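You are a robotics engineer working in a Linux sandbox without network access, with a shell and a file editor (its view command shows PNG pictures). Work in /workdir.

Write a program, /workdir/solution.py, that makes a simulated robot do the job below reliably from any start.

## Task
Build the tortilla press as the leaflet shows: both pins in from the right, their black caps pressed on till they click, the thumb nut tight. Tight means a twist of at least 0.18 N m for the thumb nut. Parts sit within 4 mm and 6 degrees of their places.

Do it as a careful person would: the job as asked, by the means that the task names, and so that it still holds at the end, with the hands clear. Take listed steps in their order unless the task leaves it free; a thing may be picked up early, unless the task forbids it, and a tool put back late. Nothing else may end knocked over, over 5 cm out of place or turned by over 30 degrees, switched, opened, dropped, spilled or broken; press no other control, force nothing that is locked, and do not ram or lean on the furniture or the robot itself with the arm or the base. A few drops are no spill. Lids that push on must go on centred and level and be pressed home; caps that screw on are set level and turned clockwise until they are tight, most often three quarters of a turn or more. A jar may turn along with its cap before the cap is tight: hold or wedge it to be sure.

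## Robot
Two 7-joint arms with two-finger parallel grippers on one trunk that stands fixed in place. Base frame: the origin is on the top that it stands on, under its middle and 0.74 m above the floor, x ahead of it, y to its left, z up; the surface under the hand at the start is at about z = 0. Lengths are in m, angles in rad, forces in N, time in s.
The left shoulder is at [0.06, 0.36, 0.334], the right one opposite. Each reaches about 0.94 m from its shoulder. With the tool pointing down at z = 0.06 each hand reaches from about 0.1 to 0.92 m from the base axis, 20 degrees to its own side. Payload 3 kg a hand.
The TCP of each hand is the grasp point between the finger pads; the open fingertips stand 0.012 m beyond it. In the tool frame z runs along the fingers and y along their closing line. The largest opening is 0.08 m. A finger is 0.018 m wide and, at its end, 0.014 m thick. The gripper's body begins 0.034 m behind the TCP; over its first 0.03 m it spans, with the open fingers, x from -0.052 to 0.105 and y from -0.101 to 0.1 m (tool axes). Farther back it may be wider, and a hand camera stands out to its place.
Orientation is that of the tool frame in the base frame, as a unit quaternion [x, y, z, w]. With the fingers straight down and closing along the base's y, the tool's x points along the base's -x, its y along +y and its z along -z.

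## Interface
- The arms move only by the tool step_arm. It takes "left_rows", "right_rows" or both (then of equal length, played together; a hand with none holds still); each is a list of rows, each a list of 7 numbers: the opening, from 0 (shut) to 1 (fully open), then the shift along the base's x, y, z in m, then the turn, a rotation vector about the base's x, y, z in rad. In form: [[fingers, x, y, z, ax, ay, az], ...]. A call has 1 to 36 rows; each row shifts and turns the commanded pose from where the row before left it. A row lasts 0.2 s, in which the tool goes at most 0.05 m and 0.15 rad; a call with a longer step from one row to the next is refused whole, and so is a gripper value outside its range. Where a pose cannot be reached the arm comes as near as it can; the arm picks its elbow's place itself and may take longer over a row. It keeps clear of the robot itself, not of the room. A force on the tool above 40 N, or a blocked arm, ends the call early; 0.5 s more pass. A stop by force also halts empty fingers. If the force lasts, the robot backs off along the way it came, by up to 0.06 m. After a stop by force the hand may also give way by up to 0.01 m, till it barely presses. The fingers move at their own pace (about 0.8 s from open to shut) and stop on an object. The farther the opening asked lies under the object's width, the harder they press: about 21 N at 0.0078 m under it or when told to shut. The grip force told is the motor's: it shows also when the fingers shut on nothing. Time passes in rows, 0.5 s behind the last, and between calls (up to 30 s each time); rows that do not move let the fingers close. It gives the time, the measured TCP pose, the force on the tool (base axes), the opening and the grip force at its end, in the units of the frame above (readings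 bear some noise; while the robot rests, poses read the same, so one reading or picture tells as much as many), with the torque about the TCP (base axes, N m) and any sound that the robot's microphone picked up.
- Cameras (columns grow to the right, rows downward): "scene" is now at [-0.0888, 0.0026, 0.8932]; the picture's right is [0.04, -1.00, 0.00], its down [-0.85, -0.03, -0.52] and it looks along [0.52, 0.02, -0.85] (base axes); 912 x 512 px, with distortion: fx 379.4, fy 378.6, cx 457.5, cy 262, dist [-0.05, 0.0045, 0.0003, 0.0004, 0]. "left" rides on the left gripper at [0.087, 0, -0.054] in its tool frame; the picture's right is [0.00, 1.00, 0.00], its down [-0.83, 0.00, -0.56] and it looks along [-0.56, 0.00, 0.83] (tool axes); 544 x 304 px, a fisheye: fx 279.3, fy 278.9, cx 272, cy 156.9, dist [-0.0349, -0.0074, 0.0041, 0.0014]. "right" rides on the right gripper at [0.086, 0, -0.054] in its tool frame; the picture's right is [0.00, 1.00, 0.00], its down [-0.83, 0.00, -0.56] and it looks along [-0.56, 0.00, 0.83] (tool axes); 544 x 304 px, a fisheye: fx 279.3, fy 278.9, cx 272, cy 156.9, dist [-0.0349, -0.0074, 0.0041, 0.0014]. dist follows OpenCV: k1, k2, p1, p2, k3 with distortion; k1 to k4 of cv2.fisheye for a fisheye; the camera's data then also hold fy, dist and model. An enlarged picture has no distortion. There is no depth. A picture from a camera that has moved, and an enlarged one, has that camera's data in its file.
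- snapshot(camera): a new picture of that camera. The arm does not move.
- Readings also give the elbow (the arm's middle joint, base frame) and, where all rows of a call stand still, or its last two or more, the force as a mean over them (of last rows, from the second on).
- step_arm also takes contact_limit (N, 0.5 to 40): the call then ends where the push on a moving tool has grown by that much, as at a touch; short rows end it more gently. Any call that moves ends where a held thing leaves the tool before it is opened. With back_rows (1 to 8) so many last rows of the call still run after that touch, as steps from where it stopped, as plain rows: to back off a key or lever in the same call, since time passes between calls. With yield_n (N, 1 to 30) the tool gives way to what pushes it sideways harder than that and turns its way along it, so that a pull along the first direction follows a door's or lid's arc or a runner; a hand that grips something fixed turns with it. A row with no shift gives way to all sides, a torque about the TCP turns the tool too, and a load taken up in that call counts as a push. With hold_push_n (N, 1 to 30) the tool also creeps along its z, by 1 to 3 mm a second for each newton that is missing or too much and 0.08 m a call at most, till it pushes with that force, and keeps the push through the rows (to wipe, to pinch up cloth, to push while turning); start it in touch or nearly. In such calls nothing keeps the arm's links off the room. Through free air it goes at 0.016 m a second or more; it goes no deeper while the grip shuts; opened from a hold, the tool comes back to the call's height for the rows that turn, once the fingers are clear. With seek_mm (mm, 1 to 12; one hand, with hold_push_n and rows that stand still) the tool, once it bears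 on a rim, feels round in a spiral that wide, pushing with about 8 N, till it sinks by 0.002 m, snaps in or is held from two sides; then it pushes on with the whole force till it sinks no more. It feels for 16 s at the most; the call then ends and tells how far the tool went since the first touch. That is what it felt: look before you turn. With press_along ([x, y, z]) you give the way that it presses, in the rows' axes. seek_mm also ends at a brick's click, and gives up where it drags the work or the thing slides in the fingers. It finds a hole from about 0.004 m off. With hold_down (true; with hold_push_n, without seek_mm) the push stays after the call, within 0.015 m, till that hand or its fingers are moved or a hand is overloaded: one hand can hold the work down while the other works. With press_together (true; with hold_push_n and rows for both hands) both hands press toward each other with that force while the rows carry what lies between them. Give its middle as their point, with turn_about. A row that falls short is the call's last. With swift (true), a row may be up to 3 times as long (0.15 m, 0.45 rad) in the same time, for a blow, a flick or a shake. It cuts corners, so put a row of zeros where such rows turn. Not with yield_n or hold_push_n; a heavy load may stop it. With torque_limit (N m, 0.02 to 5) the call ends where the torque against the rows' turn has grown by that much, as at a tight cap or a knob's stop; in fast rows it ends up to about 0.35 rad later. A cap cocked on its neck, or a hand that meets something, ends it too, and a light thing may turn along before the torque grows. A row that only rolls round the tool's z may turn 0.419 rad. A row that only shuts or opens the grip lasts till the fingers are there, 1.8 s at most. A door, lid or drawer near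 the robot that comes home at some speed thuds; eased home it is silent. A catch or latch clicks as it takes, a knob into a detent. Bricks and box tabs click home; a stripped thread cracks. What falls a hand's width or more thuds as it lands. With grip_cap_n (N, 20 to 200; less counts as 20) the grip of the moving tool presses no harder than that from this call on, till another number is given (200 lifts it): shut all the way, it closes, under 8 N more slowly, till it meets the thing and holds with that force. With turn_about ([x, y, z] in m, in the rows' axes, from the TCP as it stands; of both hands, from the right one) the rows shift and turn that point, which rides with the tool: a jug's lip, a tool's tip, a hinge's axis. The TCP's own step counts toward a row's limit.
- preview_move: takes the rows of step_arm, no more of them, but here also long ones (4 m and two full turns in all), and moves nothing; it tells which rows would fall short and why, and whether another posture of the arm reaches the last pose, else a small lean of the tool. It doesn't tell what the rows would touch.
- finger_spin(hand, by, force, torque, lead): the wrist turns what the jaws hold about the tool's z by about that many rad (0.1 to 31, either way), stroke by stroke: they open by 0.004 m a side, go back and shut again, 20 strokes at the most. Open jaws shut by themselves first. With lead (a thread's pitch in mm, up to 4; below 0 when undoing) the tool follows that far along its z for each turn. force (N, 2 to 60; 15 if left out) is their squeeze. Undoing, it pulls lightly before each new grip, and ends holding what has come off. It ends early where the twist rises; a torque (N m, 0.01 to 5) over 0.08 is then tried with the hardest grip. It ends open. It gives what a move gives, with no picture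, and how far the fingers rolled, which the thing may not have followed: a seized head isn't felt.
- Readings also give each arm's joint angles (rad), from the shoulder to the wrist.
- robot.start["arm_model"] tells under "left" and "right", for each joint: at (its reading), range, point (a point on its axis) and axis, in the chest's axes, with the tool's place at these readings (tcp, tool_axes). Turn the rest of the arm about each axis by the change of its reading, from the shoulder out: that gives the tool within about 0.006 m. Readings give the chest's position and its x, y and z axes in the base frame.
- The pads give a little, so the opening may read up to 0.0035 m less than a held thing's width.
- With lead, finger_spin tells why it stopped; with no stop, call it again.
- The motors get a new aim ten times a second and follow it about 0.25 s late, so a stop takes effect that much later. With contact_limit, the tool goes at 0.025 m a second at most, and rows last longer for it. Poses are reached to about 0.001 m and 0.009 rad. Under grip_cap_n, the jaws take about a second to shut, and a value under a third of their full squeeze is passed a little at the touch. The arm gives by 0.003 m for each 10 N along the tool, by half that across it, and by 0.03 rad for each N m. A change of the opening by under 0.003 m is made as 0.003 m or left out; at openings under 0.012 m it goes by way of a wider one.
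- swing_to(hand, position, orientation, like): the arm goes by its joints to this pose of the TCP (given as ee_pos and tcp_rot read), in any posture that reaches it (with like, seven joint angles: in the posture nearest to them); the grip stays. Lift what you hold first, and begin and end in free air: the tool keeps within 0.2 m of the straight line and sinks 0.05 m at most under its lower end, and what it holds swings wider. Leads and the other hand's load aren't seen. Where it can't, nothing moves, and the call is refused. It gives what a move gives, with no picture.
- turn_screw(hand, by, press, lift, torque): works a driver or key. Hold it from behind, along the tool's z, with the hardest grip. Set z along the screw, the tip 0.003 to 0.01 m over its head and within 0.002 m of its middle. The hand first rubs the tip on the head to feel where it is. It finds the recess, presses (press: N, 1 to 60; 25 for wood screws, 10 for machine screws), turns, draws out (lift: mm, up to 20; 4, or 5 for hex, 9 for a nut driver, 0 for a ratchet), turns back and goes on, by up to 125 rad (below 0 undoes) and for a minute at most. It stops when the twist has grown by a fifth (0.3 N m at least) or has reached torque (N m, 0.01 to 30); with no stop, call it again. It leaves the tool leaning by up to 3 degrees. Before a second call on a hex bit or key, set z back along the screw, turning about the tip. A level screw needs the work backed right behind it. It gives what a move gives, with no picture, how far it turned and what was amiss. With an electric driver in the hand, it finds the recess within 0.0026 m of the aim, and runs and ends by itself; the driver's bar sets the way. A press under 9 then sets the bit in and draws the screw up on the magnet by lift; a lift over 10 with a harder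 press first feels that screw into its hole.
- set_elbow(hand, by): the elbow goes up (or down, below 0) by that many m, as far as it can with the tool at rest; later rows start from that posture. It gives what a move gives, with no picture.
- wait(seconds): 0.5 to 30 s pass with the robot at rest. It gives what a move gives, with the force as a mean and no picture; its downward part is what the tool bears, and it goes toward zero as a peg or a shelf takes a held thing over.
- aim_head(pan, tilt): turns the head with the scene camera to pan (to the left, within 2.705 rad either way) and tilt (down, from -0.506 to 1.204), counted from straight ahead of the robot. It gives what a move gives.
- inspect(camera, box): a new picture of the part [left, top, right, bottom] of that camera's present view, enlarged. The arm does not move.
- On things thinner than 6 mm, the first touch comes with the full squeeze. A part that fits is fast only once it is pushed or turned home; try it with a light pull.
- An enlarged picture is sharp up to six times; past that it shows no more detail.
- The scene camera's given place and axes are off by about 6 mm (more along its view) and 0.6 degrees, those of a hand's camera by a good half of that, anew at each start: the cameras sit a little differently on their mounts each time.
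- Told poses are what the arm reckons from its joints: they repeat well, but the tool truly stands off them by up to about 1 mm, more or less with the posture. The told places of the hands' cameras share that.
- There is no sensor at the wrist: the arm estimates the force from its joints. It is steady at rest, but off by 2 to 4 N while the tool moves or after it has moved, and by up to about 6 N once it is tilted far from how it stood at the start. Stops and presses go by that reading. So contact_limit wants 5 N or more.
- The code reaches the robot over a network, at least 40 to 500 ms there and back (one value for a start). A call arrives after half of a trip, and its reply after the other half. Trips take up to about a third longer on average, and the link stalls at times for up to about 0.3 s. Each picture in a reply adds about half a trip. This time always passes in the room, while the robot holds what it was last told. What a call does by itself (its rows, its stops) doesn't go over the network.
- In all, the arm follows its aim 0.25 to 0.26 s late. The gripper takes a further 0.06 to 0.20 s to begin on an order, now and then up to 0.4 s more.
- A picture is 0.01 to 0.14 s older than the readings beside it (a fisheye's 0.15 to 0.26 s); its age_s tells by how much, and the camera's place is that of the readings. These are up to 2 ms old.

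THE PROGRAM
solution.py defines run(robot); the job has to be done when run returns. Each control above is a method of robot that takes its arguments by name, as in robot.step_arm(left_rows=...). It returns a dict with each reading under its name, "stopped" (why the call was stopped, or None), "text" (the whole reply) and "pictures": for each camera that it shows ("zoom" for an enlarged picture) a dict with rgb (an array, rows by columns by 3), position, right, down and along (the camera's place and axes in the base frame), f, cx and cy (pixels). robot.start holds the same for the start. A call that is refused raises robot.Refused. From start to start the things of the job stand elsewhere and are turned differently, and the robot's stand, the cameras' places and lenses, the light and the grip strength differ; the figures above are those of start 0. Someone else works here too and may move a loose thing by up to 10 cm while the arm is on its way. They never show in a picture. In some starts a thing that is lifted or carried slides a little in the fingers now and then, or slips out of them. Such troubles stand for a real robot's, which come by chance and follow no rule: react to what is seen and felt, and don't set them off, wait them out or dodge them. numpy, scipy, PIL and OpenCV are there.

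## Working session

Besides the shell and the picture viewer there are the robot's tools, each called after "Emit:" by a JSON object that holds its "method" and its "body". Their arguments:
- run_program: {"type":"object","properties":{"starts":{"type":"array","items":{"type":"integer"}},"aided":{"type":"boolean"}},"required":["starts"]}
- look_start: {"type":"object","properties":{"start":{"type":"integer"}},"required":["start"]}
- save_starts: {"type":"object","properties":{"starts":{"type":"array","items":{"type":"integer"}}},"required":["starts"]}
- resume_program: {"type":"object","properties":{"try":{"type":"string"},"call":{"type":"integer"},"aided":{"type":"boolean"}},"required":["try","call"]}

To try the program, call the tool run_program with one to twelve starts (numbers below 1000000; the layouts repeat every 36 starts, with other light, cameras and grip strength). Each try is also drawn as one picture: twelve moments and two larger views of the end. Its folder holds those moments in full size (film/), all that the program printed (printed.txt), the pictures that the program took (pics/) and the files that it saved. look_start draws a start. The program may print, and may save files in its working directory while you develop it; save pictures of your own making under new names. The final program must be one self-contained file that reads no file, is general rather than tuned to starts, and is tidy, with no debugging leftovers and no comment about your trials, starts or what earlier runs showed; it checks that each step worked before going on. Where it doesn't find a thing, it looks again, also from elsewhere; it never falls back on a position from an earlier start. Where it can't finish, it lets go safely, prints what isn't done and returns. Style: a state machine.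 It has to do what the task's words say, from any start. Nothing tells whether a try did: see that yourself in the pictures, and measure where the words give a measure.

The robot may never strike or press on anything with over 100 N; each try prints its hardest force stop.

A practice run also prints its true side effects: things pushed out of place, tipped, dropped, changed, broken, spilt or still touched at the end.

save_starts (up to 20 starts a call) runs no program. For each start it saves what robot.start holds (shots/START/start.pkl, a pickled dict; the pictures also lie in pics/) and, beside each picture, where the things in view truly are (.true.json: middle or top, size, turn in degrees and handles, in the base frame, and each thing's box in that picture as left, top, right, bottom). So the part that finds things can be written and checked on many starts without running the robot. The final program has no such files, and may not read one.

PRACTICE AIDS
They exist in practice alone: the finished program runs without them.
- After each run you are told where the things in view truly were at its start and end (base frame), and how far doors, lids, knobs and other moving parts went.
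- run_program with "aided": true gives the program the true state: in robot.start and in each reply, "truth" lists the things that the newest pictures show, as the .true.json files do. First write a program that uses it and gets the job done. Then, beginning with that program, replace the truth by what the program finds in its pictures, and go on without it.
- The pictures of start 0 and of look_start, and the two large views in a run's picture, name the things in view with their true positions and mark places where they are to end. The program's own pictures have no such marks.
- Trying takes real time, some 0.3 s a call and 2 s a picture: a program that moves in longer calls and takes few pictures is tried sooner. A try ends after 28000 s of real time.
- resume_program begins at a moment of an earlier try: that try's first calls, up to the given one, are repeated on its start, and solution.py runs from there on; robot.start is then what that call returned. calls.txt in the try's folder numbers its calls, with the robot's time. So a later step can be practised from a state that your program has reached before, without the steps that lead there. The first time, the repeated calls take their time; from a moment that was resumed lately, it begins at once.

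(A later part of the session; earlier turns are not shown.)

```bash
cd /workdir && cat src/20_parts.py
```

```text
# ---------------------------------------------------------------- the kit

HALF_TURNS = [spin(axis, np.pi) for axis in (X, Y, Z)]


class Kind:
    """What is known of one sort of thing.

    `tone` is its colour against that of the press base, `rests` the own directions that may
    point up, `twins` the turns that leave it the same (a `turned` thing may also spin round its z),
    `lookalikes` those that nearly do, and `holds` the faces by which the fingers may take it."""

    def __init__(self, name, shape, tone, rests=(Z,), turned=False, twins=(), lookalikes=(), holds=(),
                 step=None):
        self.name, self.shape, self.tone, self.rests, self.turned = name, shape, tone, rests, turned
        self.twins, self.lookalikes, self.holds = [np.eye(4), *twins], lookalikes, holds
        self.seats = {}
        self.corners = np.concatenate(shape.hulls)
        self.radius = np.linalg.norm(self.corners, axis=1).max()
        self.step = step or np.clip(0.055 * self.radius + 2 * MM, 2.5 * MM, 10 * MM)

    def resting(self, up, position, yaw):
        """The pose in which the thing rests on a level surface at that position."""
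        rotation = turn(Z * yaw) @ turn_onto(up, Z)
        return frame(position - Z * (self.corners @ up).min(), rotation)

    @cached_property
    def symmetries(self):
        spins = [spin(Z, angle * DEG) for angle in range(0, 360 if self.turned else 1, 15)]
        return np.array([twin @ each for twin in self.twins for each in spins])

    def levelled(self, pose):
        """The same pose, but with the y of a turned thing level."""
        across = np.cross(Z, pose[:3, 2])
        if not self.turned or np.linalg.norm(across) < 1e-3:
            return pose
        return frame(pose[:3, 3], np.array([np.cross(unit(across), pose[:3, 2]), unit(across), pose[:3, 2]]).T)

    def matched(self, pose, near):
        """Of the poses in which the thing is the same as in this one, that which is nearest to another."""
        options = [pose @ twin for twin in self.twins]
        if self.turned:
            options = [frame(o[:3, 3], turn_onto(near[:3, 2], o[:3, 2]) @ near[:3, :3]) for o in options]
        return min(options, key=lambda option: np.linalg.norm(step_between(option, near)[3:]))

    def misfit(self, pose, wanted):
        """How far such a thing is from where it is wanted: distance and angle."""
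        step = step_between(pose, self.matched(wanted, pose))
        return np.linalg.norm(step[:3]), np.linalg.norm(step[3:])


class Hold:
    """A pair of faces, `width` apart along the axis, with their middle and half size.
    The pads are best set at `aim`, and may be as far as `slide` from it. Given in mm.
    A `spare` hold is for when the others cannot be got at."""

    def __init__(self, axis, width, middle, half, aim=None, slide=0 * Z, spare=False):
        self.axis, self.width, self.slide, self.spare = axis, width * MM, slide * MM, spare
        self.middle, self.half = np.array(middle) * MM, np.maximum(half, 0.6) * MM
        self.aim = self.middle if aim is None else np.array(aim) * MM

    def covers(self, points):
        return (np.abs(points - self.middle) <= self.half).all(1)


def base_shape():
    shape = Shape(4).box((-125, 125), (-85, 85), (0, 32))
    shape.spacing = 1
    for side in (-1, 1):
        shape.square_hole(np.array([102.3, 68 * side, 32]), 17).square_hole(np.array([-98, 23.5 * side, 32]), 17)
    return shape


def post_board_shape():
    shape = Shape(6).box((-165, 165), (-130, 130), (0, 6)).box((60, 100), (-115, 115), (6, 26))
    return shape.square_hole(np.array([80, -90, 26]), 18.8).square_hole(np.array([80, -30, 26]), 18.8)


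def pin_board_shape():
    shape = Shape(6).box((-165, 165), (-140, 140), (0, 6)).box((-135, -105), (-115, -25), (6, 18))
    for x, y in ((130, 70), (130, -60), (75, 0), (75, -60)):
        shape.box((x - 8, x + 8), (y - 3, y + 3), (6, 18), drawn=False)
        for side in (-1, 1):
            shape.box((x + 4.6 * side, x + 8 * side), (y - 3, y + 3), (18, 23), drawn=False)
    return shape.hole(np.array([-120, -45, 18]), Z, 11).hole(np.array([-120, -95, 18]), Z, 11)


def leaflet_shape():
    shape = Shape(10).box((-191, 0), (-210.5, 210.5), (0, 2))
    shape.include(Shape(10).box((-3, 0), (-210.5, 210.5), (0, 296)), (-2, 0, 5), turn(-30 * DEG * Y))
    for side in (-1, 1):
        shape.box((-185, -70), (136 * side, 144 * side), (2, 110), drawn=False)
        shape.box((-170, -120), (136 * side, 144 * side), (110, 200), drawn=False)
    return shape


def post_shape(depth, height, hole_height):
    shape = Shape(1.6).box((-13, 13), (-depth / 2, depth / 2), (-height / 2, height / 2))
    shape.box((-8, 8), (-8, 8), (-height / 2 - 18, -height / 2))
    for side in (-1, 1):
        shape.hole(np.array([0, side * depth / 2, hole_height - height / 2]), Y * side, 8.9)
    return shape


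def tenon_holds(height):
    return [Hold(axis, 16, (0, 0, -height / 2 - 9), (8, 8, 9) * (1 - axis), (0, 0, -height / 2 - 14), 3 * Z, True)
            for axis in (X, Y)]


def plate_shape():
    shape = Shape(3).box((-90, 63.4), (-75, 75), (-10, 10)).box((63.4, 90), (-55, 55), (-10, 10))
    shape.box((-31.3, -1.3), (-70, 70), (10, 32))
    for side in (-1, 1):
        shape.hole(np.array([-16.3, 38 * side, 32]), Z, 10.6).hole(np.array([78, 55 * side, 0]), Y * side, 8.9)
    return shape


def pin_shape(length):
    tip, head = -length / 2, length / 2 - 12
    return Shape(1.6).lathe([(2, tip - 0.7), (4, tip + 2.3), (4, head), (9, head), (9, head + 11), (8, head + 12)])


def block_shape():
    shape = Shape(2).box((-14, 14), (-55, 55), (-7, 7))
    for side, face in itertools.product((-1, 1), repeat=2):
        shape.hole(np.array([0, 38 * side, 7 * face]), Z * face, 11)
    return shape


def lever_shape():
    shape = Shape(4).box((-116.8, 116.8), (-11, 11), (-11, 11))
    shape.spacing = 1.5
    shape.lathe([(3.8, 11), (3.8, 51.3), (2.8, 52.3)], (102.7, 0))
    return shape.hole(np.array([-104.1, 11, 0]), Y, 8.9).hole(np.array([-104.1, -11, 0]), -Y, 8.9)


def tube_shape(profile, bore):
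    """A tube whose ends are alike; the profile is that of its upper end."""
    shape = Shape(1.3).lathe([(radius, -height) for radius, height in profile[::-1]] + profile)
    return shape.hole(Z * profile[-1][1], Z, bore).hole(-Z * profile[-1][1], -Z, bore)


LIGHT_WOOD, DARK_WOOD, RED_WOOD = (0, 0, -0.1), (0.11, 0.07, -0.78), (0.24, 0, -0.6)
GREY, PAPER, STEEL = (-0.21, 0.3, -0.28), (-0.15, 0.24, -0.05), (-0.16, 0.26, -0.2)
BLACK, RED, BRASS = (-0.17, 0.31, -0.93), (0.75, 0.2, -0.7), (0.09, -0.65, -0.59)
CENTRE = (0, 0, 0)
QUARTER_TURN = [spin(Z, np.pi / 2)]
BASE = Kind('base', base_shape(), None, step=4 * MM)
POST_BOARD = Kind('post board', post_board_shape(), GREY, lookalikes=HALF_TURNS[2:])
PIN_BOARD = Kind('pin board', pin_board_shape(), GREY, lookalikes=HALF_TURNS[2:])
LEAFLET = Kind('leaflet', leaflet_shape(), PAPER, step=6 * MM)
TALL_POST = Kind('tall post', post_shape(22, 82, 68), DARK_WOOD, (Z, X, Y), False, HALF_TURNS[2:], QUARTER_TURN,
                 [Hold(X, 26, CENTRE, (0, 11, 41), (0, 0, 24), 12 * Z),
                  Hold(Y, 22, CENTRE, (13, 0, 41), (0, 0, 24), 12 * Z),
                  Hold(X, 26, CENTRE, (0, 11, 41), (0, 0, -15), 18 * Z, True),
                  Hold(Y, 22, CENTRE, (13, 0, 41), (0, 0, -15), 18 * Z, True), *tenon_holds(82)])
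SHORT_POST = Kind('short post', post_shape(24, 28, 10), DARK_WOOD, (Z, X, Y, -Z), False, HALF_TURNS[2:], QUARTER_TURN,
                  [Hold(X, 26, CENTRE, (0, 12, 14), slide=5 * Z), Hold(Y, 24, CENTRE, (13, 0, 14), slide=5 * Z),
                   Hold(Z, 46, (0, 0, -9), (7, 7, 0)), *tenon_holds(28)])
PLATE = Kind('plate', plate_shape(), RED_WOOD, holds=[Hold(X, 30, (-16.3, 0, 21), (0, 70, 11), (-16.3, 0, 26))],
             step=6 * MM)
LONG_PIN = Kind('long pin', pin_shape(186), STEEL, (X,), True, (), HALF_TURNS[:1],
                [Hold(Y, 8, CENTRE, (0, 0, 80), (0, 0, 15), 24 * Z), Hold(Y, 8, CENTRE, (0, 0, 90), slide=68 * Z, spare=True)])
SHORT_PIN = Kind('short pin', pin_shape(96), STEEL, (X,), True, (), HALF_TURNS[:1],
                 [Hold(Y, 8, CENTRE, (0, 0, 35), (0, 0, 12), 10 * Z),
                  Hold(Y, 8, CENTRE, (0, 0, 45), (0, 0, -22), 20 * Z, True), Hold(Y, 18, (0, 0, 42), (0, 0, 5), spare=True)])
CAP = Kind('cap', Shape(1).lathe([(8, -9), (9, -8), (9, 7), (7, 9)]).hole(-9 * Z, -Z, 10), BLACK,
           (Z, X, -Z), True, (), HALF_TURNS[:1], [Hold(Y, 18, CENTRE, (0, 0, 7), slide=3 * Z), Hold(Z, 18, CENTRE, (5, 5, 0))])
DOWEL = Kind('dowel', Shape(1).lathe([(3.8, -18), (5, -16.5), (5, 16.5), (3.8, 18)]), LIGHT_WOOD, (Z, X), True,
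             HALF_TURNS[:1], (), [Hold(Y, 10, CENTRE, (0, 0, 16.5), (0, 0, 9), 4 * Z), Hold(Z, 36, CENTRE, (3, 3, 0))])
BLOCK = Kind('block', block_shape(), DARK_WOOD, (Z, X), False, HALF_TURNS, (),
             [Hold(X, 28, CENTRE, (0, 55, 7), slide=48 * Y), Hold(Z, 14, CENTRE, (14, 55, 0), slide=48 * Y, spare=True)])
LEVER = Kind('lever', lever_shape(), LIGHT_WOOD, (Z,), False, (),
             [end @ spin(X, roll * np.pi / 2) for end in (np.eye(4), HALF_TURNS[2]) for roll in (0, 1, -1)][1:],
             [Hold(Y, 22, CENTRE, (116, 0, 11), (10, 0, 0), 60 * X),
              Hold(Z, 22, CENTRE, (90, 11, 0), (10, 0, 0), 60 * X, True)], 6 * MM)
GRIP = Kind('red grip', tube_shape([(13, 14), (12, 15)], 9.3), RED, (Z, X), True, HALF_TURNS[:1], (),
            [Hold(Y, 26, CENTRE, (0, 0, 15), (0, 0, 2), 7 * Z), Hold(Z, 30, CENTRE, (9, 9, 0))])
NUT = Kind('thumb nut', tube_shape([(13.8, 6)], 8.7), BRASS, (Z, X), True, HALF_TURNS[:1], (),
           [Hold(Y, 27.6, CENTRE, (3, 0, 6)), Hold(Z, 12, CENTRE, (12, 12, 0), spare=True)])


def placed(x, y, z, rotation=None):
    return frame(np.array([x, y, z]) * MM, rotation)


HEAD_LEFT = turn(-np.pi / 2 * X)
POST_BOARD.seats = {kind: [placed(80, y, z) for y in (90, 30, -30, -90)] for kind, z in ((TALL_POST, 67), (SHORT_POST, 40))}
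PIN_BOARD.seats = {LONG_PIN: [placed(130, 4, 22, HEAD_LEFT)], SHORT_PIN: [placed(75, -28, 22, HEAD_LEFT)],
                   DOWEL: [placed(-120, y, 24) for y in (-45, -95)]}

Step = namedtuple('Step', 'name kind seat way run short anchor')


def step(name, kind, seat, way, run, short=0, anchor=None):
    """One part of the leaflet: its seat on the base, and the way and length (mm) of its going in.
    The fingers let go of it `short` of its seat. `anchor` names the part that it goes into or onto."""
    return Step(name, kind, seat, way, run * MM, short * MM, anchor)


STEPS = [
    step('left tall post', TALL_POST, placed(-98, 23.5, 73), -Z, 18),
    step('right tall post', TALL_POST, placed(-98, -23.5, 73), -Z, 18),
    step('left short post', SHORT_POST, placed(102.3, 68, 46), -Z, 18),
    step('right short post', SHORT_POST, placed(102.3, -68, 46), -Z, 18),
    step('plate', PLATE, placed(24.3, 0, 42), -Z, 28, 3.5),
    step('long pin', LONG_PIN, placed(102.3, -1, 42, HEAD_LEFT), -Y, 174, 90, 'left short post'),
    step('cap of the long pin', CAP, placed(102.3, -91, 42, HEAD_LEFT.T), Y, 13, 0, 'long pin'),
    step('left dowel', DOWEL, placed(8, 38, 74), -Z, 18, 0, 'plate'),
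    step('right dowel', DOWEL, placed(8, -38, 74), -Z, 18, 0, 'plate'),
    step('pressure block', BLOCK, placed(8, 0, 81), -Z, 18, 0, 'plate'),
    step('lever', LEVER, placed(6.1, 0, 99), -Z, 26),
    step('short pin', SHORT_PIN, placed(-98, -1.5, 99.5, HEAD_LEFT), -Y, 84, 37, 'left tall post'),
    step('cap of the short pin', CAP, placed(-98, -46.5, 99.5, HEAD_LEFT.T), Y, 13, 0, 'short pin'),
    step('red grip', GRIP, placed(108.8, 0, 125), -Z, 41, 0, 'lever'),
    step('thumb nut', NUT, placed(108.8, 0, 146), -Z, 11, 10, 'red grip'),
]
STEPS_BY_NAME = {step.name: step for step in STEPS}
```

```bash
cd /workdir && cat src/90_job.py
```

```text
# ---------------------------------------------------------------- the job

ENTRY_GAP = 4 * MM
SEATED = 3.5 * MM
TOUCH = 8
LIGHT_TOUCH = 5
SEATING_PUSH = 12
CAP_PUSH = 32
NUT_TWIST = 0.18
NUT_LEAD = 1.25 * MM
NUT_TRAVEL = 7.5 * MM
NUT_HOLD = 7.3 * MM
NUT_OPENING = 44 * MM
SWEEP = 50 * DEG
PATIENCE = 120
PINS = LONG_PIN, SHORT_PIN
PARTS = [*PINS, TALL_POST, TALL_POST, PLATE, LEVER, BLOCK, GRIP, NUT, SHORT_POST, SHORT_POST, CAP, CAP, DOWEL, DOWEL]


class Job:
    """The state machine. Each state is a method that returns the next one.

    `placed` tells that the present part has been let go in the press, `secured` that a cap has clicked or the
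    nut is tight. `risked` is a tool pose that will be shunned if trying it leads to trouble."""

    def __init__(self, robot):
        self.cell = Cell(robot)
        self.world, self.arm = self.cell.world, self.cell.right
        self.built, self.effort, self.retries = {}, 0, 0
        self.part = self.plan = self.bracing = self.beside = self.wrench = self.risked = None
        self.surveyed = self.direct = self.placed = self.secured = False

    def run(self):
        state = self.survey_table
        while state:
            state = self.advance(state)
        if len(self.built) < len(STEPS):
            print('Not done:', ', '.join(step.name for step in STEPS[len(self.built):]))

    def advance(self, state):
        self.effort += 1
        try:
            state = state()
        except Trouble as trouble:
            print('Trouble:', trouble)
            return self.recover if self.effort < 1.2 * PATIENCE else None
        return self.give_up if self.effort > PATIENCE and state in (self.choose, self.search, self.carry, self.verify) else state

    @property
    def step(self):
        return STEPS[len(self.built)]

    def loose(self):
        """The parts that would serve for the present step."""
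        return [thing for thing in self.world.all(self.step.kind) if thing not in self.built.values()]

    def seat(self, step):
        """The step's site with the part all the way in, following the part that it goes into."""
        base, tilt = self.world.base.pose, (3 if step.kind is NUT else 92) * DEG
        site = Site(base @ step.seat, base[:3, :3] @ step.way, step.run + ENTRY_GAP, tilt)
        if step.anchor:
            meant = base @ STEPS_BY_NAME[step.anchor].seat
            mouth = site.mouth(step.kind)
            shift = apply(self.built[step.anchor].pose @ inverse(meant), mouth) - mouth
            site = site._replace(pose=shifted(site.pose, shift - site.way * (shift @ site.way)))
        return site

    def goal(self):
        """The site where the fingers are to let go of the present part."""
        site, short = self.seat(self.step), self.step.short
        return site._replace(pose=shifted(site.pose, -site.way * short), run=site.run - short)

    # -------- finding and taking a part

    def survey_table(self):
        self.effort += PATIENCE // 4
        hunt(self.cell, PARTS, survey(self.cell))
        for thing in self.world.things:
            if thing.kind.holds:
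                thing.pose = self.world.at_rest(thing, 3 * MM)
        self.surveyed, self.effort = True, 0
        return self.choose

    def choose(self):
        """Choose a part for the present step, and plan its way."""
        known = self.part in self.loose()
        parts, site = [self.part] if known else self.loose(), self.goal()
        self.plan_bracing()
        plans = [(plan, part) for part in parts for plan in [plan_move(self.cell, part, site, self.beside)] if plan]
        if not plans:
            self.part = parts[0] if parts else None
            return self.drag if known else self.search
        self.plan, self.part = min(plans, key=lambda pair: pair[0].cost)
        self.arm, self.direct, self.retries = self.plan.arm, self.plan.site is site, 0
        return self.approach

    def approach(self):
        """Come over the part and look at it from two heights."""
        arm, part, pick = self.arm, self.part, self.plan.pick
        arm.other.park()
        arm.grip(pick.opening)
        self.risked = pick.tool
        arm.travel(pick.empty, backed(pick.tool, HOVER))
        planned, stance, views = self.plan.origin.pose, Estimate(), []
        for height in (HOVER, HOVER / 2):
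            if views:
                arm.exits = [arm.aim]
                arm.go(backed(part.pose @ inverse(planned) @ pick.tool, height))
            views.append(arm.look(around(part.corners, 8 * MM), stance))
            if not resight(self.world, part, views):
                self.world.misses.append(part.position)
                raise Trouble(f'the {self.step.name} is not where it was')
            change = step_between(planned, part.pose)
            if np.linalg.norm(change[:3]) > 4 * MM or np.linalg.norm(change[3:]) > 7 * DEG:
                self.risked = None
                arm.withdraw()
                return self.choose
        return self.grasp

    def grasp(self):
        arm, part, plan = self.arm, self.part, self.plan
        tool = part.pose @ inverse(plan.origin.pose) @ plan.pick.tool
        if distance(arm.aim, backed(tool, HOVER / 2)) > MM:
            arm.go(backed(tool, HOVER / 2))
        arm.move(tool, contact_limit=TOUCH, settle=3)
        if distance(arm.pose, tool) > 2.5 * MM:
            raise Trouble(f'the hand did not get to the {self.step.name}')
        arm.grip(0)
        if not -4 * MM < arm.width - plan.grasp.width < 3 * MM:
            raise Trouble(f'the fingers did not get hold of the {self.step.name}')
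        closing = arm.pose[:3, 1]
        part.pose = shifted(part.pose, closing * (step_between(tool, arm.pose)[:3] @ closing))
        arm.hold(part)
        self.risked, arm.exits = None, [plan.origin.above @ arm.aim]
        if plan.origin.way[2] > -0.9:
            arm.exits.insert(0, plan.origin.entry @ arm.aim)
        arm.withdraw()
        return self.carry

    def drag(self):
        """Draw a part that the fingers cannot get round into the open."""
        plan = plan_drag(self.cell, self.part)
        if not plan:
            self.effort += PATIENCE // 6
            raise Trouble(f'there is no way to take the {self.step.name}')
        arm, visit, shift = plan
        self.arm, self.risked = arm, visit.tool
        arm.other.park()
        self.come_behind(arm, visit, 6 * MM * Z - shift)
        arm.move(shifted(arm.aim, -10 * MM * Z), 2 * MM, contact_limit=LIGHT_TOUCH)
        arm.move(shifted(arm.aim, shift), 4 * MM, hold_push_n=LIGHT_TOUCH)
        self.part.pose, self.risked = shifted(self.part.pose, shift), None
        arm.aim, arm.exits = arm.pose, [backed(arm.pose, HOVER)]
        arm.withdraw()
        return self.search

    # -------- putting it in

    def look_at_load(self, mouth=None):
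        """Check how the part sits in the fingers; gives the hand's view, which also takes in the mouth."""
        arm, part = self.arm, self.part
        points = np.r_[part.corners, part.corners - 20 * MM * Z if mouth is None else around(mouth[None], 45 * MM)]
        view = arm.look(around(points, 5 * MM))
        if not sight_load(arm, view):
            raise Trouble(f'the {self.step.name} is not seen in the fingers')
        return view

    def place_as_held(self, site, beside=None):
        """How the hand can bring its load to the site, or None."""
        held = Grasp(inverse(self.arm.load.grasp), self.plan.grasp.width, 0, None)
        return Access(self.cell, self.part, site, [held], beside, 2 * MM).best(self.arm)

    def go_over(self, site, place):
        self.plan, self.risked = self.plan._replace(site=site, place=place), place.tool
        self.arm.travel(place.loaded, site.above @ place.tool)
        self.risked = None

    def carry(self):
        self.look_at_load()
        if precarious(self.arm):
            return self.lower
        self.plan_bracing()
        site, beside = (self.goal(), self.beside) if self.direct else (self.plan.site, None)
        place = self.place_as_held(site, beside)
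        if not place:
            return self.set_aside
        self.go_over(site, place)
        return self.lay_down if not self.direct else self.brace if beside else self.line_up

    def set_aside(self):
        """Take the part to a lay-by, to be grasped anew."""
        self.arm.other.park()
        options = [(site, place) for site in lay_bys(self.world, self.part)
                   for place in [self.place_as_held(site)] if place]
        if not options:
            return self.lower
        self.go_over(*min(options, key=lambda option: option[1].cost))
        return self.lay_down

    def lower(self):
        """Put the part down on whatever is under it."""
        arm = self.arm
        arm.exits = [arm.aim]
        arm.move(shifted(arm.aim, -Z * self.part.corners[:, 2].min()), contact_limit=LIGHT_TOUCH)
        arm.load = None
        arm.grip(arm.width + 8 * MM)
        arm.withdraw()
        return self.search

    def tool_for(self, site):
        """The pose of the tool in which its load is at the site."""
        return self.part.kind.matched(site.pose, self.part.pose) @ inverse(self.arm.load.grasp)

    def lay_down(self):
        arm, site = self.arm, self.plan.site
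        sight_load(arm, arm.look(around(self.part.corners, 15 * MM)))
        tool, arm.exits = self.tool_for(site), [arm.aim]
        arm.go(site.above @ tool, settle=0)
        arm.move(shifted(tool, -Z * 0.5 * MM), contact_limit=TOUCH, settle=2)
        self.let_go()
        return self.choose

    def line_up(self):
        """Bring the part before its hole, measuring it against the press."""
        arm, step, views = self.arm, self.step, []
        arm.exits = [arm.aim]
        for _ in range(3):
            views = views[:1] + [self.look_at_load(self.goal().mouth(step.kind))]
            head = witness(self.cell)
            if register(self.world, views, head, arm if step.kind is LEVER else None) < PLAIN:
                return self.find_press
            if step.anchor:
                self.confirm_built(step.anchor, [*views, head])
            views[-1].screen = Solids.join([views[-1].screen, self.part.solids])
            site = self.goal()
            tool = site.entry @ self.tool_for(site)
            change = distance(arm.aim, tool)
            if change > 0.3 * MM:
                arm.go(tool)
            if change < 1.5 * MM:
                break
        self.plan = self.plan._replace(site=site)
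        return self.insert

    def still_to_go(self, site):
        return (site.pose[:3, 3] - self.part.position) @ site.way

    def insert(self):
        arm, site, kind = self.arm, self.plan.site, self.step.kind
        arm.exits.insert(0, arm.aim)
        self.cell.sounds = ''
        home = shifted(arm.aim, site.way * (self.still_to_go(site) + 0.5 * MM))
        arm.move(home, 5 * MM, 2, contact_limit=TOUCH)
        if self.still_to_go(site) > SEATED and site.way[2] < -0.9:
            arm.feel_in(site.way, SEATING_PUSH)
        elif self.still_to_go(site) > SEATED:
            arm.go(shifted(arm.aim, -site.way * ENTRY_GAP))
            arm.move(home, 5 * MM, 2, contact_limit=TOUCH)
        if self.still_to_go(site) > SEATED or arm.empty:
            raise Trouble(f'the {self.step.name} does not go in')
        if kind is CAP:
            self.press_cap()
        elif kind is GRIP:
            self.centre_lever()
        elif kind is NUT:
            self.start_nut()
        self.placed = True
        self.let_go()
        return self.push_pin if kind in PINS else self.verify

    def centre_lever(self):
        """The lever and its posts have play: lead its end to its proper place by the part on its stud."""
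        arm, lever = self.arm, self.built['lever']
        shift = ((self.world.base.pose @ self.step.seat)[:3, 3] - self.part.position) * (1, 1, 0)
        if np.linalg.norm(shift) > MM:
            arm.move(shifted(arm.aim, shift), 2 * MM, 2, contact_limit=TOUCH)
            lever.pose = self.world.base.pose @ STEPS_BY_NAME['lever'].seat

    def let_go(self):
        arm = self.arm
        arm.load, arm.exits = None, [backed(arm.aim, HOVER)]
        arm.grip(self.plan.place.opening)
        arm.withdraw()

    # -------- pins, caps and the nut

    def behind(self, arm, thing, run, pose):
        """How the arm can set its shut fingertips against the head of a pin at that pose, coming from `run` away."""
        visit = Access(self.cell, thing, Site(pose, -pose[:3, 2], run), presses_of(thing.kind)).best(arm)
        if not visit:
            raise Trouble(f'the {arm.name} hand cannot get behind the {thing.kind.name}')
        return visit

    def come_behind(self, arm, visit, back):
        """Shut the fingers and bring them to that shift from where they are to press."""
        arm.grip(0)
        arm.travel(visit.loaded, shifted(visit.tool, back + RISE * Z))
        arm.exits = [arm.aim]
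        arm.go(shifted(visit.tool, back))

    def push_pin(self):
        arm, pin, seat = self.arm, self.part, self.seat(self.step)
        run = self.still_to_go(seat) + 2 * ENTRY_GAP
        visit = self.behind(arm, pin, run, seat.pose)
        self.come_behind(arm, visit, -seat.way * run)
        arm.move(shifted(visit.tool, seat.way * 2 * MM), 5 * MM, 2, contact_limit=TOUCH)
        pin.pose = shifted(seat.pose, seat.way * min(step_between(visit.tool, arm.pose)[:3] @ seat.way, 0))
        arm.exits = [backed(shifted(arm.aim, -seat.way * 10 * MM), HOVER / 2)]
        arm.withdraw()
        return self.verify

    def plan_bracing(self):
        """While a cap is pressed on, the left hand is to back its pin."""
        self.beside = None
        if self.step.kind is CAP:
            pin = self.built[self.step.anchor]
            self.bracing = self.behind(self.cell.left, pin, ENTRY_GAP, pin.pose)
            self.beside = self.cell.left.solids_at(self.bracing.empty, self.bracing.tool, 0)

    def brace(self):
        """Set the left fingertips against the head of the pin."""
        arm, way = self.cell.left, self.seat(self.step).way
        self.come_behind(arm, self.bracing, way * ENTRY_GAP)
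        arm.exits = [shifted(arm.aim, way * ENTRY_GAP + RISE * Z)]
        arm.go(self.bracing.tool, settle=2)
        return self.line_up

    def press_cap(self):
        """Squeeze cap and pin between the hands, little by little, until the cap snaps on."""
        cell, way, strokes = self.cell, self.plan.site.way, 0
        while 'snap' not in cell.sounds and -self.arm.force @ way < CAP_PUSH and strokes < 12:
            cell.squeeze(way * 2 * MM)
            strokes += 1
        self.secured = 'snap' in cell.sounds
        cell.squeeze(-way * (2 * strokes + 1) * MM)
        cell.left.withdraw()
        if not self.secured:
            raise Trouble(f'the {self.step.name} does not click')

    def start_nut(self):
        """Turn the nut onto its thread, as far as the wrist allows."""
        arm = self.arm
        room = arm.model.high[6] - arm.posture[6] - 0.25
        arm.move(nudged(arm.aim, np.r_[0, 0, -0.5 * MM, -Z * min(room, 2 * SWEEP)]))

    def reach_nut(self):
        """Come over the nut, upright and closing across the lever, with the most room to roll."""
        arm, seat = self.arm, self.world.base.pose @ self.step.seat
        tools = np.array([shifted(seat @ twin @ spin(Y, np.pi), NUT_HOLD * Z) for twin in (np.eye(4), HALF_TURNS[2])])
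        arm.grip(NUT_OPENING)
        postures, strains = arm.postures(backed(tools, HOVER), arm.obstacles())
        best = (np.abs(postures[:, 6] - arm.model.middle[6]) + 9 * np.isinf(strains)).argmin()
        arm.travel(postures[best], backed(tools[best], HOVER))
        self.wrench, arm.exits = tools[best], [arm.aim]
        return self.centre_nut if self.secured else self.screw_nut

    def stroke(self, height, start, end):
        """Take hold of the nut, roll it clockwise and let go; gives the twist that the fingers bore at the end."""
        arm, tool = self.arm, backed(self.wrench, height)
        arm.go(tool @ spin(Z, start), settle=0)
        arm.grip(0)
        if arm.width < NUT.holds[0].width - 3 * MM or arm.move(tool @ spin(Z, end), settle=2):
            raise Trouble('the thumb nut has left the fingers')
        twist = arm.twist
        arm.grip(NUT_OPENING)
        return twist - arm.twist

    def screw_nut(self):
        """Run the nut most of the way down in long strokes."""
        top = min(self.still_to_go(self.seat(self.step)), NUT_TRAVEL)
        for height in np.arange(top, NUT_LEAD, -NUT_LEAD * SWEEP / np.pi):
            self.stroke(height, -SWEEP, SWEEP)
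        self.part.pose = self.world.base.pose @ self.step.seat
        return self.tighten_nut

    def tighten_nut(self):
        """Go on in short strokes, by turns to either side, till the nut has borne the twist more than once."""
        twists = np.zeros(0)
        while (twists > NUT_TWIST + 0.02).sum() < 3 and (twists > NUT_TWIST / 2).sum() < 14 and len(twists) < 60:
            end = (SWEEP if len(twists) % 2 else -0.2 * SWEEP) - 7 * DEG * (len(twists) // 2 % 4)
            sweep = (20 if twists.max(initial=0) > NUT_TWIST / 2 else 35) * DEG
            twists = np.r_[twists, self.stroke(0, end - sweep, end)]
        print('twists', twists.round(2))
        self.secured = twists.max() > NUT_TWIST
        if not self.secured:
            self.effort += PATIENCE // 4
            raise Trouble('the thumb nut does not get tight')
        return self.centre_nut

    def centre_nut(self):
        """The lever and its posts have play: set them right by closing on the nut, lengthwise and crosswise."""
        arm = self.arm
        roll = arm.model.solve(self.wrench, arm.posture)[0][0, 6] - arm.model.middle[6]
        for angle in -np.sign(roll) * np.pi / 2, 0:
            arm.go(self.wrench @ spin(Z, angle))
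            arm.grip(0)
            arm.grip(NUT_OPENING)
        arm.withdraw()
        return self.verify

    # -------- checking

    def confirm_built(self, name, views):
        """Fit a part that should be in its place, within the play that it has there, or else part of the way in;
        gives how well the views show it."""
        step, part = STEPS_BY_NAME[name], self.built.get(name, self.part)
        screen, seat, fits = self.world.solids(part), self.seat(step), []
        across = np.cross(seat.way, X)

        def at(shift):
            return Thing(part.kind, shifted(seat.pose, shift * MM))

        shifts = [0 * X, -2 * seat.way, 2 * seat.way, -4 * seat.way, 3 * X, -3 * X, 3 * across, -3 * across]
        if name not in self.built:
            proud = [-seat.way * length for length in np.arange(6, seat.run / MM, 3)]
            shifts += sorted(proud, key=lambda shift: promise(at(shift), views, screen))[-2:]
            depth = self.still_to_go(seat) / MM
            shifts.sort(key=lambda shift: abs(shift @ seat.way + depth) > max(depth / 2, 4.5))
        for shift in shifts:
            guess = at(shift).believe(np.array([1, 1, 0.4]) * MM, np.array([0.4, 0.4, 1.5]) * DEG)
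            guess.score = confirm(guess, views, screen, [3, 2, 1.5, 1, 0.7]) - 0.015 * min(np.linalg.norm(shift), 5)
            fits.append(guess)
            if guess.score > SURE:
                break
        best = max(fits, key=lambda guess: guess.score)
        part.pose = best.pose if best.score > PLAIN else seat.pose
        return best.score

    def in_place(self):
        step = self.step
        off, askew = step.kind.misfit(self.part.pose, self.seat(step).pose)
        if step.kind is NUT:
            off = distance(self.part.pose, self.world.base.pose @ step.seat) * self.secured
        return off < SEATED and askew < 4 * DEG

    def verify(self):
        """See where the part has come to sit; while that leaves a doubt, look from other sides."""
        arm, part, step, views, sightings = self.arm, self.part, self.step, [], []
        for _ in range(3):
            if views:
                arm.stand_to_see(part.position, 0.17 + part.kind.radius, None, 35 * DEG, [part], views)
            views.append(arm.look(around(part.corners, 35 * MM)))
            pair = [views[-1], witness(self.cell)]
            if register(self.world, pair[:1], pair[1]) < PLAIN:
                return self.find_press
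            if step.anchor:
                self.confirm_built(step.anchor, pair)
            sightings.append((self.confirm_built(step.name, pair), part.pose))
            if sightings[-1][0] > PLAIN and self.in_place():
                return self.reach_nut if step.kind is NUT and not self.secured else self.tick_off
        score, part.pose = max(sightings, key=lambda sighting: sighting[0])
        print(f'The {step.name} is not seen in its place')
        if self.secured and (step.kind is CAP or score < PLAIN):
            return self.tick_off
        if score > PLAIN and step.kind in (*PINS, NUT):
            return self.reach_nut if step.kind is NUT else self.push_pin
        self.placed = False
        return self.choose if score > PLAIN else self.search

    def tick_off(self):
        self.built[self.step.name] = self.part
        self.world.base.riders.append(self.part)
        self.placed = self.secured = False
        self.effort = 0
        return self.choose if len(self.built) < len(STEPS) else self.finish

    def finish(self):
        self.cell.park()

    # -------- when something has gone wrong

    def recover(self):
        """Get the hands into free air, and go on from what has become of the part."""
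        arm, part = self.arm, self.part
        if arm.load and arm.empty:
            arm.load = self.risked = None
            part.pose = shifted(part.pose, Z * (self.world.level_under(part) - part.corners[:, 2].min()))
            self.placed = self.secured or distance(part.pose, self.goal().pose) < self.goal().run + RISE
        if self.risked is not None:
            self.cell.shunned.append(self.risked)
        self.risked = None
        if not arm.load and arm.opening == 0 and not arm.empty:
            arm.grip(arm.width + 8 * MM)
        arm.other.withdraw()
        if arm.load and self.secured:
            self.placed = True
            self.let_go()
        arm.withdraw()
        if self.effort > PATIENCE:
            return self.give_up
        if arm.load:
            self.retries += 1
            return self.carry if self.retries % 3 else self.set_aside
        return self.verify if self.placed else self.search if self.surveyed else self.survey_table

    def search(self):
        """Look for the present part afresh."""
        others = [thing for thing in self.loose() if thing is not self.part]
        if self.part in self.loose():
            seek(self.cell, self.part)
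        elif not others:
            hunt(self.cell, [self.step.kind], scene_views(self.cell))
        self.part = next((thing for thing in self.loose() if thing not in others), None)
        if not self.loose():
            self.effort += PATIENCE // 3
            raise Trouble(f'the {self.step.name} is not to be found')
        return self.choose

    def find_press(self):
        print('The press is not where it was')
        for arm in (self.arm.other, self.arm):
            arm.withdraw()
        seek_press(self.cell)
        self.effort += PATIENCE // 12
        return self.carry if self.arm.load else self.verify

    def give_up(self):
        return self.set_aside if self.arm.load else self.finish


def run(robot):
    Job(robot).run()
```

```bash
cd /workdir && cat src/70_grasps.py
```

```text
# ---------------------------------------------------------------- planning how to take and to place

PAD_MIDDLE = 3.5 * MM
PAD = np.mgrid[-7.5:8, 0:1, -3.5:11].reshape(3, -1).T * MM
HAND_CORNERS = np.concatenate(HAND.hulls + [FINGER.hulls[0] * (1, 0, 1)])
HAND_PROBES = np.concatenate(HAND.hulls + [HAND.skin[::17, 0]])
FINGER_PROBES = np.concatenate(FINGER.hulls)
LENS = 0.087, 0, -0.054
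HOVER = 60 * MM
RISE = 40 * MM
GOOD_GAP = 18 * MM
LAY_BY_COST = 1.5
DRAG = 35 * MM

Grasp = namedtuple('Grasp', 'tool width cost family')
Visit = namedtuple('Visit', 'cost tool opening empty loaded')
Plan = namedtuple('Plan', 'cost arm grasp origin pick site place')


class Site(namedtuple('Site', 'pose way run tilt', defaults=(-Z, 4 * MM, 92 * DEG))):
    """Where a thing is taken or put: it comes in along `way` over the last `run`,
    and the hand may lean by `tilt` at the most."""

    @property
    def entry(self):
        return frame(-self.way * self.run)

    @property
    def above(self):
        return frame(Z * RISE) @ self.entry

    def mouth(self, kind):
        """Where the thing's leading end is as it begins to go in."""
        lead = (kind.corners @ self.pose[:3, :3].T @ self.way).max()
        return self.pose[:3, 3] + self.way * (lead - self.run)


def backed(tool, length):
    """The tool pose drawn back along the fingers."""
    return tool @ frame(-Z * length)


def tool_axes(closing, approach):
    return np.array([np.cross(closing, approach), closing, approach]).T


@cache
def grasps_of(kind, spares):
    """Every way to take such a thing: the tool's pose in its frame, its width there, and a demerit."""
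    grasps = []
    for number, hold in enumerate(hold for hold in kind.holds if spares or not hold.spare):
        signs = (1,) if kind.turned or len(kind.twins) > 1 and not hold.axis[2] else (1, -1)
        pitches = (0,) if kind.turned and hold.axis[2] else range(0, 360, 10)
        length = np.linalg.norm(hold.slide)
        slides = np.linspace(-1, 1, 2 * int(np.ceil(length / (12 * MM))) + 1) * (length > 0)
        for sign, pitch, slide, depth in itertools.product(signs, pitches, slides, np.arange(0, 10, 1.5) * MM):
            closing = sign * hold.axis
            approach = turn(closing * pitch * DEG) @ (-X if closing[2] else -Z)
            tool = frame(hold.aim + slide * hold.slide - (PAD_MIDDLE + depth) * approach, tool_axes(closing, approach))
            touch = PAD[hold.covers(apply(tool, PAD))]
            span = np.linalg.norm(np.ptp(touch, axis=0)) if len(touch) else 0
            if span > 6.5 * MM:
                crowding = max(1 - kind.shape.solids.distances(apply(tool, [LENS])).min() / (30 * MM), 0)
                cost = 2 * max(1 - span / (15 * MM), 0) + depth / (16 * MM) + slide ** 2 * length / (50 * MM)
                cost += 3 * crowding + hold.spare
                grasps.append(Grasp(tool, hold.width, cost, (number, sign, pitch, round(slide * length / 0.03))))
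    tools, solids = np.array([grasp.tool for grasp in grasps]), kind.shape.solids
    clear = HAND.cloud.gaps(tools, solids, GOOD_GAP) > 4 * MM
    for finger in range(2):
        poses = np.array([grasp.tool @ finger_poses(grasp.width + 2 * MM)[finger] for grasp in grasps])
        clear &= FINGER.cloud.gaps(poses, solids, MM) > 0.5 * MM
    return [grasp for grasp, ok in zip(grasps, clear) if ok]


def presses_of(kind):
    """Ways to set the edge of the shut fingertips against the upper end of a turned thing."""
    end = frame(Z * kind.corners[:, 2].max())
    return [Grasp(end @ frame(rotation=tool_axes(side * Y, turn(Y * lean * DEG) @ X)) @ placed(-9 * side, 0, -12),
                  0.0, abs(lean - 30) / 20, (lean, side)) for lean in (20, 30, 40, 50) for side in (1, -1)]


def least_gaps(shape, paths, solids):
    """For each of several paths (columns) the least room round the shape at any of their poses (rows)."""
    paths = np.array(paths)
    return shape.cloud.gaps(paths.reshape(-1, 4, 4), solids, GOOD_GAP).reshape(paths.shape[:2]).min(0)


class Field:
    """Rough distances to some solids, laid out round a point for quick lookups."""

    PITCH, SIZE = 3 * MM, np.array([150, 150, 100])

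    def __init__(self, solids, point):
        self.low = np.r_[point[:2] - self.PITCH * self.SIZE[:2] / 2, -2 * self.PITCH]
        self.distances = np.full(self.SIZE, GOOD_GAP, np.float32)
        for i, (pose, half) in enumerate(zip(solids.poses, solids.halves)):
            reach = np.abs(pose[:3, :3]) @ half + GOOD_GAP
            box = tuple(slice(a, b + 1) for a, b in zip(*self.cells(pose[:3, 3] + np.array([-reach, reach]))))
            points = np.moveaxis(np.mgrid[box], 0, -1) * self.PITCH + self.low
            near = solids.pick([i]).distances(points.reshape(-1, 3)).reshape(points.shape[:3])
            self.distances[box] = np.minimum(self.distances[box], near)

    def cells(self, points):
        return np.clip((points - self.low) / self.PITCH + 0.5, 0, self.SIZE - 1).astype(np.int32)

    def gaps(self, poses, probes):
        """The least distance of the probes (shared, or a set for each pose) at each pose."""
        cells = self.cells(probes @ poses[:, :3, :3].transpose(0, 2, 1) + poses[:, None, :3, 3])
        return self.distances[cells[..., 0], cells[..., 1], cells[..., 2]].min(1)


class Access:
    """How a hand can stand at a site, for each grasp (rows) and each equal turn of the thing (columns).

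    The other arm counts as parked unless its solids are given; `leeway` is taken off the room that is asked for."""

    def __init__(self, cell, thing, site, grasps, beside=None, leeway=0.0):
        self.cell, self.site, self.grasps, self.beside, self.leeway = cell, site, grasps, beside, leeway
        self.room, self.mouth = cell.world.obstacles(thing), site.mouth(thing.kind)
        self.turns = thing.kind.levelled(site.pose) @ thing.kind.symmetries
        self.holds = np.array([grasp.tool for grasp in grasps])
        self.visits, self.refusals = {}, Counter()

    @cached_property
    def leans(self):
        """What the lean of the hand costs; infinite where it's too much or the hand is under the table."""
        heights = (self.turns[:, 2] @ self.holds).reshape(-1, 4)
        tilts = np.arccos(np.clip(-heights[:, 2], -1, 1))
        lowest = (heights[:, :3] @ HAND_CORNERS.T).min(1) + heights[:, 3]
        possible = (tilts < self.site.tilt) & (lowest > 0.5 * MM - self.leeway)
        return np.where(possible, 0.7 * tilts ** 2 + 2 * np.abs(heights[:, 1]), np.inf).reshape(len(self.holds), -1)

    @cached_property
    def hopes(self):
        """Rough costs: those of the lean and of the room round the hand."""
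        field = Field(Solids.join([self.room] + [arm.model.keep_out for arm in self.cell.arms]), self.site.pose[:3, 3])
        hopes = self.leans.copy()
        for index, grasp in enumerate(self.grasps):
            possible = np.isfinite(hopes[index])
            if possible.any():
                tools = self.turns[possible] @ grasp.tool
                fingers = np.concatenate([apply(pose, FINGER_PROBES) for pose in finger_poses(grasp.width + 4 * MM)])
                palm = field.gaps(tools, HAND_PROBES)
                free = (palm > -self.leeway) & (field.gaps(tools, fingers) > -MM - self.leeway)
                hopes[index, possible] += np.where(free, self.palm_cost(palm), np.inf)
        return hopes

    @staticmethod
    def palm_cost(gaps):
        return 1.2 * (1 - gaps / GOOD_GAP) + 1.5 * np.maximum(1 - gaps / (6 * MM), 0)

    def visit(self, arm, index):
        """The best way for this arm to stand there with that grasp, or None."""
        family = arm, self.grasps[index].family
        if (arm, index) not in self.visits and self.refusals[family] < 4:
            tools, costs, openings = self.fitting(arm, index)
            visit = self.visits[arm, index] = self.reaching(arm, tools, costs, openings) if len(tools) else None
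            self.refusals[family] += 0 if visit else 2 if len(tools) else 0.5
        return self.visits.get((arm, index))

    def best(self, arm):
        """The best way for this arm to stand there with any of the grasps, or None."""
        visits = [visit._replace(cost=visit.cost + grasp.cost) for index, grasp in enumerate(self.grasps)
                  for visit in [self.visit(arm, index)] if visit]
        return min(visits, key=lambda visit: visit.cost, default=None)

    def obstacles(self, arm):
        return Solids.join([self.room, self.beside or arm.other.parked])

    def fitting(self, arm, index):
        """The tool poses for that grasp in which the hand has room to come and go, their costs and openings."""
        grasp, site = self.grasps[index], self.site
        chosen = np.argsort(self.hopes[index])[:min(np.isfinite(self.hopes[index]).sum(), 24)]
        chosen = chosen[arm.model.may_reach(self.turns[chosen] @ grasp.tool)]
        tools, costs = self.turns[chosen] @ grasp.tool, self.leans[index, chosen]
        for shunned in self.cell.shunned:
            costs = costs + 3 * ((np.linalg.norm(tools[:, :3, 3] - shunned[:3, 3], axis=1) < 25 * MM)
                                 & (np.einsum('nij,ij->n', tools[:, :3, :3], shunned[:3, :3]) > 2.8))
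        solids = Solids.join([self.obstacles(arm), arm.model.keep_out])
        empty = [backed(tools, HOVER * share) for share in (0, 0.2, 0.5, 1)]
        loaded = [(frame() + site.entry) / 2 @ tools, site.entry @ tools,
                  (site.entry + site.above) / 2 @ tools, site.above @ tools]
        palm = least_gaps(HAND, empty + loaded, solids)
        shut = least_gaps(FINGER, [path @ finger for path in loaded for finger in finger_poses(grasp.width)], solids)
        openings = grasp.width + np.array([16, 10, 6]) * MM * (grasp.width > 0)
        gaps = np.array([least_gaps(FINGER, [path @ finger for path in empty[:3] for finger in finger_poses(opening)],
                                    solids) for opening in openings])
        free = (np.minimum(gaps, shut) > 0.8 * MM - self.leeway) & (palm > 1.8 * MM - self.leeway)
        tight = np.where(free, np.maximum(1 - gaps / (4 * MM), 0), np.inf) + [[0], [0.2], [0.6]]
        keep = free.any(0)
        return tools[keep], (costs + self.palm_cost(palm) + tight.min(0))[keep], openings[tight.argmin(0)][keep]

    def reaching(self, arm, tools, costs, openings):
        """The best of the tool poses that the arm can reach and come to, or None."""
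        room, above = self.obstacles(arm), self.site.above @ tools
        postures, strains = arm.postures(tools, room)
        ends = []
        for poses in (backed(tools, HOVER), above):
            end, reached = arm.model.solve(poses, postures, 8)
            strains = np.maximum(strains, np.where(reached, arm.strain(end, room), np.inf))
            ends.append(end)
        costs = costs + strains + [not arm.camera.sees(pose, self.mouth, room) for pose in above]
        best = costs.argmin()
        if np.isinf(costs[best]):
            return None
        return Visit(costs[best], tools[best], openings[best], ends[0][best], ends[1][best])


def plan_transfer(start, end):
    """The best grasp that serves at both sites, or None."""
    grasps, best, found = start.grasps, None, 0
    hopes = [grasp.cost for grasp in grasps] + start.hopes.min(1) + end.hopes.min(1)
    arms = start.cell.arms_for((start.site.pose + end.site.pose)[:3, 3] / 2)
    for index in np.argsort(hopes):
        if np.isinf(hopes[index]) or best and (found > 8 or hopes[index] > best.cost - 0.5):
            break
        for arm in arms:
            pick = start.visit(arm, index)
            place = pick and end.visit(arm, index)
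            if place:
                plan = Plan(grasps[index].cost + pick.cost + place.cost, arm, grasps[index],
                            start.site, pick, end.site, place)
                best, found = min(best or plan, plan, key=lambda p: p.cost), found + 1
                if plan.cost < hopes[index] + 1.5:
                    break
    return best


def free_spots(world, thing, radius):
    """Level places with room for a thing of that radius: on each surface the best toward either side."""
    others = [other for other in world.things if other is not thing]
    rims = np.concatenate([apply(other.pose, other.shape.edges[:, 0]) for other in others])
    skin = np.concatenate([apply(other.pose, other.shape.skin[:, 0]) for other in others])
    grid = np.mgrid[0.34:0.7:0.005, -0.3:0.3:0.005, 0:1].reshape(3, -1).T
    solids = Solids.join([other.solids for other in others])
    tops = solids.poses[:, 2, 3] + solids.halves[:, 2]
    covered = (np.abs(solids.local(grid)[..., :2]) < solids.halves[:, None, :2]).all(2)
    firm = (solids.poses[:, 2, 2] > 0.999) & (solids.halves[:, :2].min(1) > 14.5 * MM)
    grid[:, 2] = (covered * (tops * firm)[:, None]).max(0)
    for seat in world.seats(TALL_POST) + world.seats(DOWEL):
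        grid = grid[np.linalg.norm(grid[:, :2] - seat[:2, 3], axis=1) > 0.04]
    spots = {}
    for level in np.unique(grid[grid[:, 2] < 0.08, 2]):
        points = grid[grid[:, 2] == level]
        rim, wall = (cKDTree(things[:, :2]).query(points[:, :2])[0]
                     for things in (rims[rims[:, 2] > level - MM], skin[skin[:, 2] > level + 2 * MM]))
        for side in (-1, 1):
            merits = np.minimum(wall, 0.07) - 0.3 * np.linalg.norm(points[:, :2] - (0.5, 0.2 * side), axis=1)
            merits[(rim < min(radius + 4 * MM, 0.05)) | (wall < radius + 12 * MM)] = -np.inf
            if np.isfinite(merits.max()):
                spots[level, merits.argmax()] = points[merits.argmax()]
    return list(spots.values())


def lay_bys(world, thing):
    """Sites where the thing could be put down for a while."""
    kind = thing.kind
    for up in kind.rests:
        rolls = kind.turned and not up[2]
        radius = np.linalg.norm(np.cross(kind.corners, up), axis=1).max() + 15 * MM * rolls
        for spot in free_spots(world, thing, radius):
            if np.linalg.norm(spot[:2] - thing.position[:2]) > 20 * MM:
                for yaw in (0,) if kind.turned and up[2] else (0, 90, 180, 270):
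                    yield Site(kind.resting(up, spot, yaw * DEG))


def grasps_for(thing, spares):
    """The grasps of its kind; for an angular thing that leans, also those that take it as if it lay flat."""
    grasps, up = grasps_of(thing.kind, spares), thing.pose[2, :3]
    face = np.round(up / np.abs(up).max() * 0.6)
    if thing.kind.turned or not 8 * DEG < angle_between(face, up) < 30 * DEG:
        return grasps
    flat = frame(rotation=turn_onto(face, up))
    return grasps + [Grasp(flat @ tool, width + 3 * MM, cost + 2, (family, 'askew')) for tool, width, cost, family in grasps]


def origin_of(world, thing):
    """The site where a thing lies; out of a seat it has to be drawn some way."""
    base = world.base.pose
    for step in STEPS:
        if step.kind is thing.kind and distance(base @ step.seat, thing.pose) < 12 * MM:
            return Site(thing.pose, base[:3, :3] @ step.way, step.run + 4 * MM)
    seated = any(distance(seat, thing.pose) < 20 * MM for seat in world.seats(thing.kind))
    return Site(thing.pose, run=22 * MM) if seated else Site(thing.pose)


def plan_drag(cell, thing):
    """How shut fingertips, set on top of a thing, can draw it out of a tight spot; None if there's no way."""
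    pose, skin = thing.kind.levelled(thing.pose), apply(thing.pose, thing.shape.skin[:, 0])
    solids = cell.world.solids(thing)
    tops = solids.poses[:, 2, 3] + (np.abs(solids.poses[:, 2, :3]) * solids.halves).sum(1)
    under = (solids.distances(skin - 2 * MM * Z).min(1) < -MM) & (tops < thing.position[2])
    walls = solids.pick((tops > skin[:, 2].min() + 3 * MM) & ~under)
    ways = np.array([turn(Z * angle * DEG) @ X for angle in range(0, 360, 15)])
    gaps = np.array([thing.shape.cloud.gaps(np.array([shifted(thing.pose, way * DRAG * share) for way in ways]),
                                            walls, DRAG) for share in (0, 0.2, 0.6, 1)])
    merits = gaps.sum(0) + cell.random.uniform(0, 5 * MM, len(ways))
    merits -= np.maximum(np.abs(thing.position[:2] + DRAG * ways[:, :2] - (0.48, 0)) - (0.2, 0.42), 0).sum(1)
    central = np.linalg.norm(skin[:, :2] - thing.position[:2], axis=1) < 12 * MM
    top = np.r_[thing.position[:2], skin[central, 2].max() + 12 * MM]
    for index in np.argsort(-merits)[:6]:
        if gaps[:, index].min() > min(gaps[0, index], 0) - MM:
            way = ways[index]
            touches = [Grasp(inverse(pose) @ frame(top + way * aside * MM, turn(Z * yaw * DEG) @ turn(Y * np.pi)),
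                             0.0, aside / 8, (yaw, aside)) for yaw in range(0, 360, 15) for aside in (0, 4, 7)]
            access = Access(cell, thing, Site(shifted(pose, way * DRAG), way, DRAG, 20 * DEG), touches)
            for arm in cell.arms_for(thing.position):
                if visit := access.best(arm):
                    return arm, visit, way * DRAG
    return None


def plan_move(cell, thing, site, beside=None, spares=False):
    """How to bring the thing to the site, or else to a lay-by from where it's easier; None if there's no way."""
    grasps = grasps_for(thing, spares)
    demerits = np.array([grasp.cost for grasp in grasps])
    start, end = Access(cell, thing, origin_of(cell.world, thing), grasps), Access(cell, thing, site, grasps, beside)
    best = plan_transfer(start, end)
    if best and best.cost < 3 * LAY_BY_COST:
        return best

    def hope(stop):
        return sum((demerits + stop.leans.min(1) + access.hopes.min(1)).min() for access in (start, end))

    stops = [Access(cell, thing, lay_by, grasps) for lay_by in lay_bys(cell.world, thing)]
    found = 0
    for stop in sorted(stops, key=hope):
        if found > 3 or hope(stop) + LAY_BY_COST >= (best.cost if best else np.inf):
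            break
        first = plan_transfer(start, stop)
        second = first and plan_transfer(stop, end)
        if first:
            cost = max(first.cost, second.cost) + 0.3 * min(first.cost, second.cost) if second else first.cost + 50
            plan = first._replace(cost=cost + LAY_BY_COST)
            best, found = min(best or plan, plan, key=lambda p: p.cost), found + bool(second)
    return best if spares or best and best.cost < 50 else plan_move(cell, thing, site, beside, True)
```

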